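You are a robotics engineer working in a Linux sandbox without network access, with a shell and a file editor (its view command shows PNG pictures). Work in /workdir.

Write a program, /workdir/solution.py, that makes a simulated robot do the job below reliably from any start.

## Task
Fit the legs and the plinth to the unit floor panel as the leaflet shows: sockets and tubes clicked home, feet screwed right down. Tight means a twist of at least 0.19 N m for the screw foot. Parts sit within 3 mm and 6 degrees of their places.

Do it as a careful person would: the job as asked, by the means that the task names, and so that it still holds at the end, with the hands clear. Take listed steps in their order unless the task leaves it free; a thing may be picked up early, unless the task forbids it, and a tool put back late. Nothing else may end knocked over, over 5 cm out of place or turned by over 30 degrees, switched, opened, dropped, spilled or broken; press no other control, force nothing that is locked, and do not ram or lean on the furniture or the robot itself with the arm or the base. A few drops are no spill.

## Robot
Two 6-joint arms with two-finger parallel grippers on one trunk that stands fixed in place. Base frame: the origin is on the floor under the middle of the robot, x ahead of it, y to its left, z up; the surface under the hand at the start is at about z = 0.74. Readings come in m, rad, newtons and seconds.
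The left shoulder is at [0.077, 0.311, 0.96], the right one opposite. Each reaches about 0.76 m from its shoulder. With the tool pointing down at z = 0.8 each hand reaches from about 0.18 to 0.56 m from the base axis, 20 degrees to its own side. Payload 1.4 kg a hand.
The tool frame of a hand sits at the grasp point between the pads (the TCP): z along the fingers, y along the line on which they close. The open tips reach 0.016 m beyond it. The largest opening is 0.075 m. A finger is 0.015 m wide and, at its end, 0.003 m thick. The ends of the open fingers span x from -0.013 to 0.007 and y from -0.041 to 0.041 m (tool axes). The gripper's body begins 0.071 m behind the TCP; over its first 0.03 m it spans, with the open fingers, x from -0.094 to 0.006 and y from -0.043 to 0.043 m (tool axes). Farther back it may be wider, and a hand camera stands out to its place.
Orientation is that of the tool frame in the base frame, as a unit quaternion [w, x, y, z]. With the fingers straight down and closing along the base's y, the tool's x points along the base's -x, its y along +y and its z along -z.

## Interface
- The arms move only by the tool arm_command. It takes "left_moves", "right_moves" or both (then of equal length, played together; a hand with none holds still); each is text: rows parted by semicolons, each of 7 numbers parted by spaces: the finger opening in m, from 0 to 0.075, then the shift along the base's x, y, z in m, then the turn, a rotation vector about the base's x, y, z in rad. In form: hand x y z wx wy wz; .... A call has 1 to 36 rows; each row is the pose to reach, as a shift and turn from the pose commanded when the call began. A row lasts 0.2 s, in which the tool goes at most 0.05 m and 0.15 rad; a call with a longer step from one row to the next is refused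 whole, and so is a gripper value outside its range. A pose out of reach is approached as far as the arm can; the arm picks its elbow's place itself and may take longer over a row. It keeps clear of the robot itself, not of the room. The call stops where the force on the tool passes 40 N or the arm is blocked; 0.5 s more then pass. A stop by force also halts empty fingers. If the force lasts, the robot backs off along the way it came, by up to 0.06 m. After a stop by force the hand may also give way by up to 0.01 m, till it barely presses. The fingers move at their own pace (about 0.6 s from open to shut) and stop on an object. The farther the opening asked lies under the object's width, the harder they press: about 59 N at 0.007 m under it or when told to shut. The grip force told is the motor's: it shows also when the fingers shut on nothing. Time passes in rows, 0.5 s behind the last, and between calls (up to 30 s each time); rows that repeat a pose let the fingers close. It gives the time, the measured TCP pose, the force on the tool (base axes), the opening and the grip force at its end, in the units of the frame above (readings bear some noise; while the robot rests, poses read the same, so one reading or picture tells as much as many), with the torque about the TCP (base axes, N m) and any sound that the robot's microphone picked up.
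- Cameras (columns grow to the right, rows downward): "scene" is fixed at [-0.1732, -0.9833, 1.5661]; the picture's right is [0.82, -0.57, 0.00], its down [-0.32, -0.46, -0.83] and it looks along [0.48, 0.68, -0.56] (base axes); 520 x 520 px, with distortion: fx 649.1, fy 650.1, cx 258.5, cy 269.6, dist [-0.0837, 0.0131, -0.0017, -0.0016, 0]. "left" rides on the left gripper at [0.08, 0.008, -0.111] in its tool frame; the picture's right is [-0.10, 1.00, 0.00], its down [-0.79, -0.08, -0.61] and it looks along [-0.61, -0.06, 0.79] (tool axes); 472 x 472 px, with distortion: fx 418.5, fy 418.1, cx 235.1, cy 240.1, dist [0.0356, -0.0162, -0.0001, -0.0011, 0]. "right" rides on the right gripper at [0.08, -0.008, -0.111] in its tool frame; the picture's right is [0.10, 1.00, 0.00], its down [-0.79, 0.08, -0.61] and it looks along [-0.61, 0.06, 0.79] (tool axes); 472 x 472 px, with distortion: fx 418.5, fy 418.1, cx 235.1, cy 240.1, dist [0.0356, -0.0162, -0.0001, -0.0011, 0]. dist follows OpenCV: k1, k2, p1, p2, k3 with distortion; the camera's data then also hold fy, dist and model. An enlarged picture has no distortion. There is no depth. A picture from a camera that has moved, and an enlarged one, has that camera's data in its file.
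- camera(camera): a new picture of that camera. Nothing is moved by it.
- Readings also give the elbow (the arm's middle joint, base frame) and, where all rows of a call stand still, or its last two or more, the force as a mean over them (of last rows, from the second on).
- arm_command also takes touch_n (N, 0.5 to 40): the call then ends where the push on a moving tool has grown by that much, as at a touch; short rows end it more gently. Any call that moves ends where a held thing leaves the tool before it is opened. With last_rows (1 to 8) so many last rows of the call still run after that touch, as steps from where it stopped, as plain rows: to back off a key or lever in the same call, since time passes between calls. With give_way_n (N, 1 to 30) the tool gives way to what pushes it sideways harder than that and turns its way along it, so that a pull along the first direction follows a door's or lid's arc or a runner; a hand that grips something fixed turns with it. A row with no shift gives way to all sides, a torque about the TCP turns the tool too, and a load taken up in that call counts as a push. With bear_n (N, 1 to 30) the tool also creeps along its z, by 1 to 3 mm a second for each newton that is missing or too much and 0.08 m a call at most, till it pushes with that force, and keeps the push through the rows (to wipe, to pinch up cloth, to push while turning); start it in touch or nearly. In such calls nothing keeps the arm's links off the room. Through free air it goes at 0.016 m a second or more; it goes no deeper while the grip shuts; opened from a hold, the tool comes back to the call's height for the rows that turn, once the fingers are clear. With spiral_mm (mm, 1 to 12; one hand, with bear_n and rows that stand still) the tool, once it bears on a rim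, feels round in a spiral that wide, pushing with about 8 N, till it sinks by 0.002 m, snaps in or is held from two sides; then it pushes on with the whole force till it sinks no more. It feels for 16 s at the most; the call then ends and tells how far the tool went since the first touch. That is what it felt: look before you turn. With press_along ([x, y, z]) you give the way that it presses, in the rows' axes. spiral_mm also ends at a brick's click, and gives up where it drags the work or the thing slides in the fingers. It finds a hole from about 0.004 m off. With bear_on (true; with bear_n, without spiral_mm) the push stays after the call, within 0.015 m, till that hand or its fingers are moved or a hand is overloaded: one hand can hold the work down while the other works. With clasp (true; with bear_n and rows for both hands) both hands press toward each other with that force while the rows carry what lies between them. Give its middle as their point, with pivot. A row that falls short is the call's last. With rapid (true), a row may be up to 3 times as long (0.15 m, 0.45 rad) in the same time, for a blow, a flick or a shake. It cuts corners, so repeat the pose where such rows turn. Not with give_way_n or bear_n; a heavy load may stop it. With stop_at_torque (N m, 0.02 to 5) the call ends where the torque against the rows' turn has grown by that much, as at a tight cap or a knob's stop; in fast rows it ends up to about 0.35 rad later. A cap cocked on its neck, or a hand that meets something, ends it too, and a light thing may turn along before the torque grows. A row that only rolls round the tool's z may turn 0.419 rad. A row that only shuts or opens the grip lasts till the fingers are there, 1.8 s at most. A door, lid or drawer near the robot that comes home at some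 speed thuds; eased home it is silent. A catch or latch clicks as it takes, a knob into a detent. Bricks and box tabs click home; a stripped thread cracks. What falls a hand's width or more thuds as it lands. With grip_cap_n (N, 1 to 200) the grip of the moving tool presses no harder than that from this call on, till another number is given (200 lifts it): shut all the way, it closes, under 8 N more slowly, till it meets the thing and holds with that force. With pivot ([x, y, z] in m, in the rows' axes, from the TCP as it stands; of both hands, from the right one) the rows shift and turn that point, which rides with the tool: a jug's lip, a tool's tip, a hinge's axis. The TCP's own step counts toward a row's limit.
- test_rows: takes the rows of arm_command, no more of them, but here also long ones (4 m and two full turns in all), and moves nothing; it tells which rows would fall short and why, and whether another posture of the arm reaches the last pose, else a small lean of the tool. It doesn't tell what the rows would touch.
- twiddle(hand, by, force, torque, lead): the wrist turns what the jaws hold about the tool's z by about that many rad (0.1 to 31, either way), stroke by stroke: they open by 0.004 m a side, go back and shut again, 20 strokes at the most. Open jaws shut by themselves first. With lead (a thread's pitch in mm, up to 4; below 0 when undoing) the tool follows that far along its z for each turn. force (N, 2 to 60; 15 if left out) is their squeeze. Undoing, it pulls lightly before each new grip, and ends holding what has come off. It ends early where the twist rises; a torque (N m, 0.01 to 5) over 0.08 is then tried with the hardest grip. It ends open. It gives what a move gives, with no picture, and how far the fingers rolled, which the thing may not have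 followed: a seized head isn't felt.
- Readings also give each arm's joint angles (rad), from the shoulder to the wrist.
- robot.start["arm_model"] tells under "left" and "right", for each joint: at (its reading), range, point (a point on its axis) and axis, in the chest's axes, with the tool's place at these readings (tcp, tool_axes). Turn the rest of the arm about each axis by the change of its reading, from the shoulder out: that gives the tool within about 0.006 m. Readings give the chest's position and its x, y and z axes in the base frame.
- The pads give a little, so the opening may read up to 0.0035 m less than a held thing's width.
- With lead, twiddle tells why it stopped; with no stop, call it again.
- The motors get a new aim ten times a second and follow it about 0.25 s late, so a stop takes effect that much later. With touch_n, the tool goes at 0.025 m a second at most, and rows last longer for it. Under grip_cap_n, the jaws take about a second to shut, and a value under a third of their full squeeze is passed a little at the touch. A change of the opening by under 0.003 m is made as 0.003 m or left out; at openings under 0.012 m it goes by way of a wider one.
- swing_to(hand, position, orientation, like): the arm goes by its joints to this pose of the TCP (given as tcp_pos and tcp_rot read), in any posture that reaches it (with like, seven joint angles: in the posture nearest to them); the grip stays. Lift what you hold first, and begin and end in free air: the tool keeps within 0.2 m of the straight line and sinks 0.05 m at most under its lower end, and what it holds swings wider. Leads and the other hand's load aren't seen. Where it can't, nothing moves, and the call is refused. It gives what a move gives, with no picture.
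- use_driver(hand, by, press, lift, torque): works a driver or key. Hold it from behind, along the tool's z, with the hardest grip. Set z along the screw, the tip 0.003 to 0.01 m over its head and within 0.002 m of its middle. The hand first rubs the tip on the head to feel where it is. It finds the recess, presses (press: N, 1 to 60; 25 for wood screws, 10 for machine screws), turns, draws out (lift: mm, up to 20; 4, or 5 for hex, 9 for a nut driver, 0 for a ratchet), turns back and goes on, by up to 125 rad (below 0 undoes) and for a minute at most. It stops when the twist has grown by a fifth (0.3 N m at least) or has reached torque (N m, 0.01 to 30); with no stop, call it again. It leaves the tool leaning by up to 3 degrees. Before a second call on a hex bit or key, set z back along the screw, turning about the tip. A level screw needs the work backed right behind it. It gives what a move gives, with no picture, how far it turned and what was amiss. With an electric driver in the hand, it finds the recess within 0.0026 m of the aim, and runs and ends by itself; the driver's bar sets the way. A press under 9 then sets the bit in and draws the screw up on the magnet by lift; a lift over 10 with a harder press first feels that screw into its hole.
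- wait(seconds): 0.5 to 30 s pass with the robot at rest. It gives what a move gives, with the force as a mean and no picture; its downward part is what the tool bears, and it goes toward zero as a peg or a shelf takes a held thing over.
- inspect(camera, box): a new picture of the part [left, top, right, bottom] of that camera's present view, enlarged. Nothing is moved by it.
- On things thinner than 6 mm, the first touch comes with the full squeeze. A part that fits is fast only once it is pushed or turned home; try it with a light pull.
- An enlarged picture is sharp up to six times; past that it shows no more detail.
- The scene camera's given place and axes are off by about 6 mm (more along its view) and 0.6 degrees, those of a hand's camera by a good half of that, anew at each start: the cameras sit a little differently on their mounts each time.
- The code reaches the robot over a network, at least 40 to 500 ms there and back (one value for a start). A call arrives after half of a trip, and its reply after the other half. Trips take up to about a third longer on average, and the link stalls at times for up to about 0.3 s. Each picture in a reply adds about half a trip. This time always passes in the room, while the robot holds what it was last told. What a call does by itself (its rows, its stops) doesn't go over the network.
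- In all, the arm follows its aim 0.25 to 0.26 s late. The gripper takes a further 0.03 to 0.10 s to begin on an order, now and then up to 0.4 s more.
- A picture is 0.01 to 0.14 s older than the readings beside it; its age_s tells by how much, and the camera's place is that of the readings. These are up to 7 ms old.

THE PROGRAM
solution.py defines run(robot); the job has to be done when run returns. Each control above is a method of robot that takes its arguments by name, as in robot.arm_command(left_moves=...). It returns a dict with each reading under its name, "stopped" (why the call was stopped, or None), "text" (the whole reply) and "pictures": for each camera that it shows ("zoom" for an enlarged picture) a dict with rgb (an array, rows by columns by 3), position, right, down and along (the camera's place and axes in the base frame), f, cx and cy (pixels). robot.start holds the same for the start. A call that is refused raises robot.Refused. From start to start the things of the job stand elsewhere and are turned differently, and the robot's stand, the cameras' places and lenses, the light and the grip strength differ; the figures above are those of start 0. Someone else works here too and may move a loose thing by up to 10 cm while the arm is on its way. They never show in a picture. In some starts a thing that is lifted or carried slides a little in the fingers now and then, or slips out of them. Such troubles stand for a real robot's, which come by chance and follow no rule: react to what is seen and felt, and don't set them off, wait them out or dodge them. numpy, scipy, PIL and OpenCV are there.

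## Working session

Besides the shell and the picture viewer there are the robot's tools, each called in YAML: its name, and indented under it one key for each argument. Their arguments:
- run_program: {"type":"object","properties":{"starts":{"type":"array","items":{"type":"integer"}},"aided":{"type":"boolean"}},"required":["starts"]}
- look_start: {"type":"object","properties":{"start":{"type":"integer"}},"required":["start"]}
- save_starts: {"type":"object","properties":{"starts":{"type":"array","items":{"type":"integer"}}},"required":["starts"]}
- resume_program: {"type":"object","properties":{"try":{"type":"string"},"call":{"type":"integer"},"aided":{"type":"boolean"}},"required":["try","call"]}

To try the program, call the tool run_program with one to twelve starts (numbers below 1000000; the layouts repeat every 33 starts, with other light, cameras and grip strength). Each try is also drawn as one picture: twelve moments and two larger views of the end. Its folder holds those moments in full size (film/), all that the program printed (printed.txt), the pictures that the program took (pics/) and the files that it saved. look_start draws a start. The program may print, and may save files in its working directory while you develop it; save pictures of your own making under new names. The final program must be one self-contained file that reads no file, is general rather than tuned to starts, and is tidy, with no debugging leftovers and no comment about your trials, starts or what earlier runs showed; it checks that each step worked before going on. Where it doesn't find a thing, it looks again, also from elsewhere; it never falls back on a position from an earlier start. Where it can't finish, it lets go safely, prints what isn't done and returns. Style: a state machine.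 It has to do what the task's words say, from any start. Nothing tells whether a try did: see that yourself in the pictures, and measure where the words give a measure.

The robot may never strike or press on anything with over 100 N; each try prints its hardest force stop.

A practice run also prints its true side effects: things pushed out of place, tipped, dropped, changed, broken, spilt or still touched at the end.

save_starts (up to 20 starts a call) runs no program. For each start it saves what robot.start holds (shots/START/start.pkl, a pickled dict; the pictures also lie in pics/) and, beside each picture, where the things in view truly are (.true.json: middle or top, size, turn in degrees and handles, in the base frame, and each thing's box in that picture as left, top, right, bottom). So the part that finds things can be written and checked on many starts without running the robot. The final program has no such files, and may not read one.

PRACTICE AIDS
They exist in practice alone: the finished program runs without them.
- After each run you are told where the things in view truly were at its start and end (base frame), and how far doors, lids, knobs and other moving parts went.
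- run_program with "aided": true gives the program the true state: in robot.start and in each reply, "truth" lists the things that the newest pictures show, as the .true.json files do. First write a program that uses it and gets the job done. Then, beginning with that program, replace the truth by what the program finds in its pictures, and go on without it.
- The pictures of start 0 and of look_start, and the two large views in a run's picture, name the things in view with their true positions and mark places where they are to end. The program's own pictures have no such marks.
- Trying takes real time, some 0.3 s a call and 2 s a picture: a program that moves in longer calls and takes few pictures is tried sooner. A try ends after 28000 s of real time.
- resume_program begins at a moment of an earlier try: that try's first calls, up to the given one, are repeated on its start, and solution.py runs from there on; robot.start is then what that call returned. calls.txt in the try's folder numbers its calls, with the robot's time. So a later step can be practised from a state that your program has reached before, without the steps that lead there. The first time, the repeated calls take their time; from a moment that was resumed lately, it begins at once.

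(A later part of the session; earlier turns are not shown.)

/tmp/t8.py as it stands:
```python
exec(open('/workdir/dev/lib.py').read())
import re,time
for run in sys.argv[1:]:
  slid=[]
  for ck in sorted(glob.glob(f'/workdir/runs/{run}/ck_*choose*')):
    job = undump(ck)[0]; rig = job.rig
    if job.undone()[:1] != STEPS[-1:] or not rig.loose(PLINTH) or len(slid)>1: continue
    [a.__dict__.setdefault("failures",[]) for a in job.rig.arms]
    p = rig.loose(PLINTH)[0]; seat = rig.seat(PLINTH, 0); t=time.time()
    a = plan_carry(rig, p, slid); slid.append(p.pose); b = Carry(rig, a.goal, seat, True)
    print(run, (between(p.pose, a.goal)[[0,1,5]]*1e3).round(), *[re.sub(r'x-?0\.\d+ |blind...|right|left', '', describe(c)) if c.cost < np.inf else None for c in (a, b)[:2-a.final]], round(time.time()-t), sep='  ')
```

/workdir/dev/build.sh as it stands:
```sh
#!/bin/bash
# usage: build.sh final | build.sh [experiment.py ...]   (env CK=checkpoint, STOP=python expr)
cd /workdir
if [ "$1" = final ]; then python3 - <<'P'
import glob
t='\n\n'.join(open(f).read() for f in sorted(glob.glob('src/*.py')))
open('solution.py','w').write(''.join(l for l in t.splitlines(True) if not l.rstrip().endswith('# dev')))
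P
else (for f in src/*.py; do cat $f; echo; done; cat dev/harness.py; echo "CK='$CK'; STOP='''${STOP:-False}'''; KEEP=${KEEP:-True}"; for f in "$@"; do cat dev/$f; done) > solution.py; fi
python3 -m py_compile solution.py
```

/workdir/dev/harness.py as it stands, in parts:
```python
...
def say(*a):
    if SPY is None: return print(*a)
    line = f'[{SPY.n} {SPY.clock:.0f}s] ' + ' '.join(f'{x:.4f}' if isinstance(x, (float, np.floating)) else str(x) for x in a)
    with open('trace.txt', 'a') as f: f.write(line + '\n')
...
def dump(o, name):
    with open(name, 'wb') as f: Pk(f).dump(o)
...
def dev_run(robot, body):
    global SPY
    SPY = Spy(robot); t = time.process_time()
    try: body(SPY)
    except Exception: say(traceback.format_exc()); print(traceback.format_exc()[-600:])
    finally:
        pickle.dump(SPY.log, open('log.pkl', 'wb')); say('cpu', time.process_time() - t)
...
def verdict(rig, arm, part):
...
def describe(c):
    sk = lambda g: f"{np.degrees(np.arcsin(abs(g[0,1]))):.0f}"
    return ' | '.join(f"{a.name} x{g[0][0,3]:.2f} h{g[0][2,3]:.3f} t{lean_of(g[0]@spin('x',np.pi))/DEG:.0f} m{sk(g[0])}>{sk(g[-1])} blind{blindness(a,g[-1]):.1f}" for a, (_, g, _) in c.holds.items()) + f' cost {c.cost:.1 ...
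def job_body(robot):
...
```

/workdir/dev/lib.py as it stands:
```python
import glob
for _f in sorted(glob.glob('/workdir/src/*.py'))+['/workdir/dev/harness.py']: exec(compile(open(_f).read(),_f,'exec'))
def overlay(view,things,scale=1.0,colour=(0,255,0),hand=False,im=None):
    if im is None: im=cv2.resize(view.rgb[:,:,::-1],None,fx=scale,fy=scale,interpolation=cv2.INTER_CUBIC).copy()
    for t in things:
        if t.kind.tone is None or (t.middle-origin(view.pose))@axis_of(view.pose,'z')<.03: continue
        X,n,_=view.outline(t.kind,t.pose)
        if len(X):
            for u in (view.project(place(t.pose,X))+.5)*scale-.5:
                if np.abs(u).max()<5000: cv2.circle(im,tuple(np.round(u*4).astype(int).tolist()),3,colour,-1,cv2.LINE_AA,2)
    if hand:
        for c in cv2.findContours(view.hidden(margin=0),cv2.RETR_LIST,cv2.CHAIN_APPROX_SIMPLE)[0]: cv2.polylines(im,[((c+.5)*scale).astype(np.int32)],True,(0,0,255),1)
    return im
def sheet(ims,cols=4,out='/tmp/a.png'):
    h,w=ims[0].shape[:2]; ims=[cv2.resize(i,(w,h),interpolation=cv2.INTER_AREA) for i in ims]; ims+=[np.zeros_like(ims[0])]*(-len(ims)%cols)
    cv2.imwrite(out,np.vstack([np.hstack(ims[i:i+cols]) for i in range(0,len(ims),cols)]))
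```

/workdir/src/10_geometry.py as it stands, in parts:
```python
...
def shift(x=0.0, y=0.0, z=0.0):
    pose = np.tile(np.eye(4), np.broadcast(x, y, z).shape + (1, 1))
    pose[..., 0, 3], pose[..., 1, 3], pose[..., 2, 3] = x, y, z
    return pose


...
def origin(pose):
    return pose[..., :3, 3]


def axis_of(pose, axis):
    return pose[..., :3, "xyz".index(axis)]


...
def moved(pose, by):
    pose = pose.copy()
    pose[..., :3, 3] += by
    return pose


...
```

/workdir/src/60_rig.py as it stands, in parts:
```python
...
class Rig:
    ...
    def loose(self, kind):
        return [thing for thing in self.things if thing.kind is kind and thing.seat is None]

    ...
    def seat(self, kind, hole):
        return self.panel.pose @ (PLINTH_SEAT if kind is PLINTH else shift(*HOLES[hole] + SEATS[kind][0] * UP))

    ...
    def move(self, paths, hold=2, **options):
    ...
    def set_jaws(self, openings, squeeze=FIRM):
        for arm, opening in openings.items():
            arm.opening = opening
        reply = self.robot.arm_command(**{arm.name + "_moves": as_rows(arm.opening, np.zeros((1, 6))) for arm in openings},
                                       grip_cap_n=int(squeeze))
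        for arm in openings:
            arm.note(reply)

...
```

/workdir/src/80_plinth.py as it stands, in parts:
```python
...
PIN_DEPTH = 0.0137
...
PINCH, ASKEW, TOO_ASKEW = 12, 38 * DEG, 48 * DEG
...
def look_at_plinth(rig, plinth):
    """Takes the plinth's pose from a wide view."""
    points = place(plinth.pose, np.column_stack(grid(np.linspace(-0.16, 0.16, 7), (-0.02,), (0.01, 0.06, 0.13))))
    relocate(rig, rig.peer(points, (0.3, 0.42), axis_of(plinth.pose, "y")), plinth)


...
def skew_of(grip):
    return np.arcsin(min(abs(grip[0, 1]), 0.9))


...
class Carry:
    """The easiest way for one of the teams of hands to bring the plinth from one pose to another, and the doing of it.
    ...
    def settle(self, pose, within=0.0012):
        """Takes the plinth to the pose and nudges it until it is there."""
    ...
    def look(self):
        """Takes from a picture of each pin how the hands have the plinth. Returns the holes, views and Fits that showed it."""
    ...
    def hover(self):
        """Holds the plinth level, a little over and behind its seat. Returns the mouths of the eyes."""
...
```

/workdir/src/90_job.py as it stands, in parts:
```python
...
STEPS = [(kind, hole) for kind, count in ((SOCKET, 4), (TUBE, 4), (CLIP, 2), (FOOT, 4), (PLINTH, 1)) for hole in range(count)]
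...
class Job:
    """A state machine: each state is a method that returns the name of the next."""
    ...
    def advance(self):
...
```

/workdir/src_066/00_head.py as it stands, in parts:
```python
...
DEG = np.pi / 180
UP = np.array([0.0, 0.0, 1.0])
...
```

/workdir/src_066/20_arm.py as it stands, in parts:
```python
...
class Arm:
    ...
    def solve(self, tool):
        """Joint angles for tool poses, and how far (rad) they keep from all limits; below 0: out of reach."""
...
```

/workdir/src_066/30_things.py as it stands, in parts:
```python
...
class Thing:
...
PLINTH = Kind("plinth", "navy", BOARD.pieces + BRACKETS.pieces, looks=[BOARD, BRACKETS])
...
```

```bash
cd /workdir && sed -i 's/for a, (_, g, _) in c.holds.items()/for a, (_, g) in c.holds.items()/' dev/harness.py && cat dev/harness.py && cat src/60_rig.py; ls runs | tail -40
```

```text
# ================================================================ DEV HARNESS
import pickle, time, os, sys, traceback
np.set_printoptions(precision=4, suppress=True, linewidth=170)
class Spy:
    def __init__(s, robot):
        s.r = robot; s.start = robot.start; s.Refused = robot.Refused; s.log = []; s.truth = robot.start.get('truth'); s.clock = robot.start.get('clock', 0); s.n0 = 0; s.pics = 0
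    def __getattr__(s, name):
        if name.startswith('__'): raise AttributeError(name)
        def call(**kw):
            r = getattr(s.r, name)(**kw)
            d = {k: v for k, v in r.items() if k != 'pictures'}
            s.log.append((name, kw, d)); s.clock = r.get('clock', s.clock); s.reply = r
            if r.get('truth'): s.truth = r['truth']
            if r.get('stopped') or 'out of reach' in r['text'] or 'heard' in r['text']:
                say('  !', name, r.get('stopped'), '|', ' '.join(l for l in r['text'].split('\n') if not l.startswith(('left_', 'right_', 'chest', 'clock', 'left joints', 'right joints')))[:300])
            return r
        return call
    @property
    def n(s): return s.n0 + len(s.log)
SPY = None
def say(*a):
    if SPY is None: return print(*a)
    line = f'[{SPY.n} {SPY.clock:.0f}s] ' + ' '.join(f'{x:.4f}' if isinstance(x, (float, np.floating)) else str(x) for x in a)
    with open('trace.txt', 'a') as f: f.write(line + '\n')
class Pk(pickle.Pickler):
    def persistent_id(s, o):
        if isinstance(o, Spy): return ('spy',)
        if isinstance(o, np.ndarray) and o.dtype == np.uint8 and o.size > 1e5:
            import hashlib; h = hashlib.md5(o.tobytes()).hexdigest(); f = f'/workdir/cache/{h}.png'
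            if not os.path.exists(f): cv2.imwrite(f, o)
            return ('im', f)
        if isinstance(o, type) and o.__name__ in globals() and globals()[o.__name__] is o: return ('g', o.__name__)
        if isinstance(o, Kind):
            for k, v in globals().items():
                if v is o: return ('g', k)
class Un(pickle.Unpickler):
    def persistent_load(s, p): return SPY if p[0] == 'spy' else cv2.imread(p[1], -1) if p[0] == 'im' else globals().get(p[1], Drum)
def dump(o, name):
    with open(name, 'wb') as f: Pk(f).dump(o)
def undump(name):
    with open(name, 'rb') as f: return Un(f).load()
def dev_run(robot, body):
    global SPY
    SPY = Spy(robot); t = time.process_time()
    try: body(SPY)
    except Exception: say(traceback.format_exc()); print(traceback.format_exc()[-600:])
    finally:
        pickle.dump(SPY.log, open('log.pkl', 'wb')); say('cpu', time.process_time() - t)
def true_things(truth, name): return [t for t in truth if name in t['name']]
HOLDER_ = HOLDER
def things_from_truth(truth, panel):
    tp = true_things(truth, 'panel')[0]
    M = panel @ inverse(shift(*tp['centre'][:2], 0.758) @ spin('z', tp['yaw'] * DEG)); out = []
    for t in truth:
        kind = {'leg socket': SOCKET, 'leg tube': TUBE, 'screw foot': FOOT, 'plinth clip': CLIP, 'short navy plinth': PLINTH, 'leg parts holder': HOLDER_}.get(t['name'])
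        if kind is None: continue
        T = M @ shift(*t['centre']) @ spin('z', t['yaw'] * DEG) @ spin('y', t['tilt'] * DEG) @ shift(*-kind.middle)
        out.append(Thing(kind, T))
    return out

KEEP = False
def keep(name, view, things):
    if SPY is not None and KEEP: dump((view, things), f'v_{SPY.n:04d}_{name}.pkl')
def verdict(rig, arm, part):
    if not SPY.truth: return
    rig.look(arm); tp = true_things(SPY.truth, 'panel')
    if tp: SPY.tp = tp[0]
    tp = getattr(SPY, 'tp', None)
    if tp is None: return
    P = shift(*tp['centre'][:2], 0.758) @ spin('z', tp['yaw'] * DEG); want = place(inverse(rig.panel.pose), part.middle[None])[0]
    c = [(norm(place(inverse(P), np.array([t['centre']]))[0] - want), t) for t in SPY.truth if part.kind.name in t['name']]
    if c:
        t = min(c, key=lambda a: a[0])[1]; say('  TRUE', t['name'], ((place(inverse(P), np.array([t['centre']]))[0] - want) * 1e3).round(1), 'yaw', round(t['yaw'] - tp['yaw']), 'tilt', t['tilt'], 'panel', tp['centre'][:2], tp['yaw'])
def truly(carry, label):
    if not SPY.truth: return
    seen = []
    for arm in carry.rig.arms:
        carry.rig.look(arm); seen += SPY.truth
    tp = (true_things(seen, 'panel') or [SPY.tp])[0]; P = inverse(shift(*tp['centre'][:2], 0.758) @ spin('z', tp['yaw'] * DEG))
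    at = lambda t: place(P, np.array([t['centre']]))[0] * 1e3
    out = {('clip', int(at(t)[0] > 0)) if 'clip' in t['name'] else ('a', 0): t for t in true_things(seen, 'plinth') if 'stand' not in t['name']}
    say('  TRULY', label, *[f"| clip{k[1]} z{at(t)[2]-32:.0f} yaw {t['yaw']-tp['yaw']:.0f} tilt {t['tilt']}" if k[0] == 'clip' else f"{(at(t)-(0,95.3,60)).round(1)} tilt {t['tilt']}" for k, t in sorted(out.items(), key=lambda a: a[0])])
def describe(c):
    sk = lambda g: f"{np.degrees(np.arcsin(abs(g[0,1]))):.0f}"
    return ' | '.join(f"{a.name} x{g[0][0,3]:.2f} h{g[0][2,3]:.3f} t{lean_of(g[0]@spin('x',np.pi))/DEG:.0f} m{sk(g[0])}>{sk(g[-1])} blind{blindness(a,g[-1]):.1f}" for a, (_, g) in c.holds.items()) + f' cost {c.cost:.1f} z{c.way[0,2,3]:.2f} {"final" if c.final else "rest"}'
def job_body(robot):
    if CK:
        mine = os.path.basename(os.getcwd()).split('_')[1]
        job, robot.n0 = undump('/workdir/runs/' + [c for c in CK.split() if mine + '/' in c][0])
        job.setbacks = dict.fromkeys(STEPS, 0); job.plans = dict.fromkeys(STEPS, 0); job.nudges = 0
    else: job = Job(robot)
    job_loop(job, robot)
def job_loop(job, robot):
    while job.state != 'done':
        if job.state in ('choose', 'survey', 'recover', 'hang_plinth', 'check_plinth'): dump((job, robot.n), f'ck_{robot.n:04d}_{job.state}.pkl')
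        if eval(STOP): break
        job.advance()
def run(robot): dev_run(robot, job_body)
# ---------------------------------------------------------------- moving and looking

class Rig:
    """Both arms with their cameras, and what is known of the things around them."""

    def __init__(self, robot):
        self.robot = robot
        self.arms = [Arm(name, robot.start) for name in ("right", "left")]
        self.casts = {"right": 0.3, "left": 0.3}
        self.frames = {name: picture["rgb"].shape[:2] for name, picture in robot.start["pictures"].items()}
        self.latest, self.unclear = {}, []
        self.panel, self.clicks = None, 0
        self.things = [Thing(PLATFORM, shift())]

    def other(self, arm):
        return self.arms[1 - self.arms.index(arm)]

    def obstacles(self, *left_out):
        return [thing for thing in self.things if thing not in left_out]

    def loose(self, kind):
        return [thing for thing in self.things if thing.kind is kind and thing.seat is None]

    def fitted(self, kind=None, hole=None):
        return [thing for thing in self.things if thing.seat and kind in (None, thing.kind) and hole in (None, thing.seat[1])]

    def seat(self, kind, hole):
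        return self.panel.pose @ (PLINTH_SEAT if kind is PLINTH else shift(*HOLES[hole] + SEATS[kind][0] * UP))

    def place_panel(self, pose):
        """Takes a new pose of the panel, and with it of all that is fitted to it."""
        change = shift(*origin(pose)[:2], self.panel.pose[2, 3]) @ spin("z", heading(pose)) @ inverse(self.panel.pose)
        for thing in [self.panel] + self.fitted():
            thing.pose = change @ thing.pose

    def resting(self, arm):
        return np.array([0.45 * arm.side, -0.2, 0.25, 1.35, 0, 0])

    def park(self, arm):
        if np.abs(arm.joints - self.resting(arm)).max() > 0.2:
            self.travel(arm, self.resting(arm), hold=0, alone=False)

    def move(self, paths, hold=2, **options):
        reply = drive(self.robot, paths, hold, **options)
        self.clicks += "snap" in reply["text"] or "click" in reply["text"]
        for arm in paths:
            if arm.load and arm.width < arm.held_width - 0.005:
                where, arm.load = origin(arm.tool), None
                raise Setback(f"a part slipped out of the {arm.name} hand", where)
        return reply

    def slide(self, arm, *tools, step=0.012, hold=2):
        """Goes straight from pose to pose."""
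        path = np.vstack([glide(start, end, step) for start, end in zip((arm.tool,) + tools, tools)])
        return self.move({arm: arm.solve(path)[0]}, hold)

    def back_off(self, arm):
        """Draws the hand away from what it is close to."""
        arm.push = None
        tools = way_out(arm.tool, LIFT)
        if clearance(arm, arm.joints, self.things, load=arm.load) < 0.015 and arm.solve(np.array(tools))[1].min() > 0:
            self.slide(arm, *tools)

    def set_jaws(self, openings, squeeze=FIRM):
        for arm, opening in openings.items():
            arm.opening = opening
        reply = self.robot.arm_command(**{arm.name + "_moves": as_rows(arm.opening, np.zeros((1, 6))) for arm in openings},
                                       grip_cap_n=int(squeeze))
        for arm in openings:
            arm.note(reply)

    def travel(self, arm, goal, hold=2, alone=True):
        """Goes to the joint angles through free air, slowly at the end so that no joint coasts."""
        if alone:
            self.park(self.other(arm))
        for _ in range(4):
            path = route(arm, goal, self.things + [arm_as_thing(self.other(arm))], 100)
            if path is None:
                self.back_off(arm)
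                continue
            last_step = goal - np.vstack([arm.joints, path])[-2]
            if not self.move({arm: np.vstack([path[:-1], goal - np.outer((0.45, 0.15, 0), last_step)])}, hold)["stopped"]:
                return
        raise Setback(f"no free way for the {arm.name} arm")

    def settle(self, arm, tool, within=0.0007):
        """Nudges the arm until the tool is at the pose."""
        for _ in range(3):
            miss = between(arm.tool, tool)
            if norm(miss[:3]) < within and norm(miss[3:]) < 12 * within:
                break
            self.move({arm: arm.solve(tool)[0]})

    def look(self, arm, at=None, field=0.14):
        """A picture by the arm's camera; or an enlarged one that spans so wide a field at a point."""
        box = np.array([0, 0, *self.frames[arm.name][::-1]])
        if at is not None:
            whole = self.latest[arm.name]
            seen = place(inverse(arm.tool @ arm.mount), at[None])[0]
            half = np.clip(whole.focal * field / 2 / seen[2], 45, box[2] / 2)
            middle = np.clip(whole.centre + whole.focal * seen[:2] / seen[2], half, box[2:] - half)
            box = np.r_[middle - half, middle + half].round()
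        picture = self.robot.inspect(camera=arm.name, box=[int(edge) for edge in box])["pictures"]["zoom"]
        view = View(picture, arm, self.casts[arm.name])
        if at is None:
            self.latest[arm.name] = view
        else:
            view.white = whole.white
        return view

    def can_travel(self, arm, goal):
        return route(arm, goal, self.things + [arm_as_thing(self.other(arm))]) is not None

    def tour(self, arm, postures):
        """A picture from each posture to which there is a way, nearest first."""
        postures, views = list(postures), []
        while postures:
            self.park(self.other(arm))
            goal = postures.pop(int(np.argmin([norm(joints - arm.joints) for joints in postures])))
            if self.can_travel(arm, goal):
                self.travel(arm, goal)
                views.append(self.look(arm))
        return views

    def peer(self, points, distances, facing=np.zeros(3)):
        """A picture by a free hand that shows as many of the points as can be, and looks about the given way."""
        options = []
        for arm in (arm for arm in self.arms if not arm.load):
            other = self.other(arm)
            things = self.things + [arm_as_thing(other, None if other.load else self.resting(other))]
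            solid = [thing for thing in self.things if thing.kind.tone in ("black", "navy")] + things[-1:]
            for joints in viewpoints(arm, points, distances, things, 4000, margin=0.015)[:120]:
                camera = arm.forward(joints) @ arm.mount
                merit = (self.latest[arm.name].would_show(camera, points, solid).mean() - 0.02 * norm(joints - arm.joints)
                         + 0.6 * unit(points.mean(0) - origin(camera)) @ facing)
                options.append((merit, arm, joints))
        for _, arm, joints in sorted(options, key=lambda option: -option[0])[:20]:
            if not self.other(arm).load:
                self.park(self.other(arm))
            if self.can_travel(arm, joints):
                self.travel(arm, joints, alone=False)
                return self.look(arm)
        raise Setback("no place to look from")

    def sweep(self, arm):
        """Pictures of the table ahead of the arm, from heights that are safe whatever stands there."""
        postures = []
        for bearing, out in itertools.product((-40, -10, 20), (0.24, 0.4)):
            tools = (shift(*arm.base[:2], 0.955) @ spin("z", bearing * DEG * arm.side) @ shift(out)
                     @ pointing(0, np.arange(-0.4, 0.5, 0.05)))
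            joints, room = arm.solve(tools)
            postures.append(joints[np.argmax(room > 0.08)])
        return self.tour(arm, postures)

    def cover(self, points, views, times, arms, worth=0.015, farthest=0.55):
        """More pictures, until each of the points has been seen from so many sides, or no picture is worth while."""
        options = [(view.arm, None, view.pose, view) for view in views]
        for arm in arms:
            sample = self.latest[arm.name]
            near = points[norm(points - arm.base) < 0.85]
            postures = viewpoints(arm, near, (0.22, farthest - 0.05), self.things, margin=0.015)[:250] if len(near) else []
            options += [(arm, joints, arm.forward(joints) @ arm.mount, sample) for joints in postures]
        rays = np.array([points - origin(pose) for _, _, pose, _ in options])
        solid = [thing for thing in self.things if thing.kind in (PLINTH, TUBE)]
        seen = np.array([sample.would_show(pose, points, solid) for _, _, pose, sample in options]) & (norm(rays) < farthest)
        rays, fresh, counts, chosen = rays / norm(rays)[..., None], seen.copy(), np.zeros(len(points)), []
        for turn in range(len(views) + 20):
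            gains = fresh @ np.maximum(times - counts, 0)
            best = turn if turn < len(views) else int(np.argmax(gains))
            if turn >= len(views):
                if gains[best] <= worth * len(points):
                    break
                chosen.append(options[best])
            counts += fresh[best]
            fresh &= ~(seen[best] & (np.sum(rays * rays[best], -1) > np.cos(15 * DEG)))
        return [view for arm in arms for view in self.tour(arm, [joints for own, joints, _, _ in chosen if own is arm])]

    def find_panel(self, arms):
        """Takes the panel's pose afresh from wide views."""
        half, views = PANEL.pieces[0].half[:2], []
        table = Map(0.004, TABLE + 0.018, origin(self.panel.pose), (0.33, 0.33))
        for around, turn, times, least in ((0.0, 40, 1, 0.78), (0.0, 40, 2, 0.7), (0.1, 80, 2, 0.45)):
            points = np.column_stack(grid(*np.linspace(-half - around, half + around, 6).T, [0]))
            views += self.cover(place(self.panel.pose, points), views, times, arms, 0.08)
            rough = table.match(table.wood(views), half, heading(self.panel.pose) + np.arange(-turn, turn + 1, 2) * DEG)[1]
            options = []
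            for start, favour in ((self.panel.pose, 0.05), (moved(rough, table.height * UP), 0)):
                legs = [Thing(part.kind, start @ inverse(self.panel.pose) @ part.pose) for part in self.fitted()]
                found = Thing(PANEL, Fit(views, PANEL, start, [0.01, 0.01, 0, 0, 0, 0.04], (16, 10, 6, 4, 3), legs).pose)
                options.append((agreement(found, views, legs) + favour, found))
            quality, found = max(options, key=lambda option: option[0])
            say("  find_panel", len(views), (between(self.panel.pose, found.pose) * 1e3).round(1), [round(option[0], 2) for option in options])  # dev
            for view in views: keep(f"wide{views.index(view)}", view, [found])  # dev
            if quality > least:
                return self.place_panel(found.pose)
        raise Setback("the panel is not in sight")

    def balance(self, name, views):
        self.casts[name] = colour_cast(views)
        for view in views:
            view.cast = self.casts[name]
063_start229
063_start36
063_start48
063_start64
063_start81
063_start97
064_start114
064_start130
064_start163
064_start180
064_start196
064_start229
064_start48
064_start64
064_start81
064_start97
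065_start223
065_start224
065_start225
065_start226
065_start227
065_start228
065_start230
065_start231
065_start232
065_start234
065_start246
065_start262
066_start400
066_start401
066_start402
066_start403
066_start404
066_start405
066_start406
066_start407
066_start408
066_start409
066_start410
066_start411
```

```bash
cd /workdir && cat > dev/x54.py <<'E'
# plinth carry only, with virtual legs and one-hand slips made by opening a hand
START = int(os.path.basename(os.getcwd()).split('start')[1]) if 'start' in os.getcwd() else -1
_go = Carry.go
DONE = []
def go(self, *poses, **kw):
    _go(self, *poses, **kw)
    when = [len(self.way) - 1, len(self.way) // 2, 1][START // 4 % 3]
    if not DONE and self.lifted and len(self.grips) > 1 and self.stage >= when:
        DONE.append(1); rig = self.rig; arm = rig.arms[START % 2]; loss = START // 2 % 2
        say('INJECT', arm.name, 'loss' if loss else 'slide', self.stage, len(self.way))
        load, opening, push = arm.load, arm.opening, arm.push
        rig.set_jaws({arm: arm.width + 0.008}, PINCH)
        if loss:
            arm.load = None; rig.move({arm: arm.solve(moved(arm.tool, 0.02 * UP - 0.025 * axis_of(arm.tool, 'z') * (1, 1, 0)))[0]}); arm.load = load
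        rig.set_jaws({arm: 0.0 if loss else opening}, PINCH)
        verdict(rig, arm, Thing(PLINTH, self.pose))
        rig.move({arm: arm.joints})
Carry.go = go
def body(robot):
    job = Job(robot); rig = job.rig
    while job.state != 'choose': job.advance()
    for kind, hole in STEPS[:-1]:
        t = Thing(kind, rig.seat(kind, hole)); t.seat, t.home = (kind, hole), True; rig.things.append(t)
    job.step = STEPS[-1]
    while job.state not in ('hang_plinth', 'done', 'finish') and job.setbacks[job.step] < 3:
        if job.state == 'choose':
            if not rig.loose(PLINTH): break
            try: look_at_plinth(rig, rig.loose(PLINTH)[0]); job.state = 'take_plinth'
            except Setback as e: job.doubtful = e.where; job.state = 'survey'; job.setbacks[job.step] += 1
            dump((job, robot.n), f'ck_{robot.n:04d}_choose.pkl')
        if job.state == 'recover': dump((job, robot.n), f'ck_{robot.n:04d}_recover.pkl')
        job.advance()
    say('RESULT', job.state)
    if job.state == 'hang_plinth':
        job.carry.hover(); verdict(rig, rig.arms[0], Thing(PLINTH, job.carry.pose))
        job.carry.settle(moved(job.carry.goal @ shift(y=0.006), (PIN_DEPTH + 0.007) * UP), 0.003); job.carry.look(); job.carry.settle(moved(job.carry.goal, (PIN_DEPTH + 0.007) * UP)); verdict(rig, rig.arms[0], Thing(PLINTH, job.carry.pose))
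        say('GRIPS', [(round(a.width, 4), origin(g).round(3), round(skew_of(g) / DEG)) for a, g in job.carry.grips.items()])
def run(robot): dev_run(robot, body)
E
export OMP_NUM_THREADS=1; (timeout 50 python3 /tmp/t8.py 065_start223 065_start224 065_start226 065_start227 065_start228 065_start230 > /tmp/o1 2>&1 & timeout 50 python3 /tmp/t8.py 065_start231 065_start232 065_start234 065_start246 064_start114 064_start130 > /tmp/o2 2>&1; wait); cat /tmp/o1 /tmp/o2; dev/build.sh x54.py
```

```text
065_start223  [ -98.   53. -285.]   h0.076 t68 m45>20  |  h0.069 t60 m5>5  cost 6.7 z0.79 final  4
065_start224  [-100. -111.  235.]   h0.069 t60 m5>5  |  h0.076 t68 m45>25  cost 6.8 z0.79 final  4
065_start224  [ -6.  28. -24.]   h0.076 t40 m5>5  |  h0.067 t64 m5>5  cost 2.4 z0.81 final  4
065_start226  [-109.  -34.   92.]   h0.084 t44 m10>10  |  h0.076 t68 m25>25  cost 3.7 z0.79 final  4
065_start227  [-102.  -61. -150.]   h0.077 t64 m20>20  |  h0.076 t68 m30>30  cost 5.1 z0.79 final  3
065_start228  [ -79.  -55. -191.]   h0.070 t56 m20>20  |  h0.080 t56 m5>5  cost 2.9 z0.79 final  5
065_start230  [-122.   66.  167.]   h0.069 t60 m20>20  |  h0.085 t72 m30>30  cost 6.0 z0.79 final  4
```

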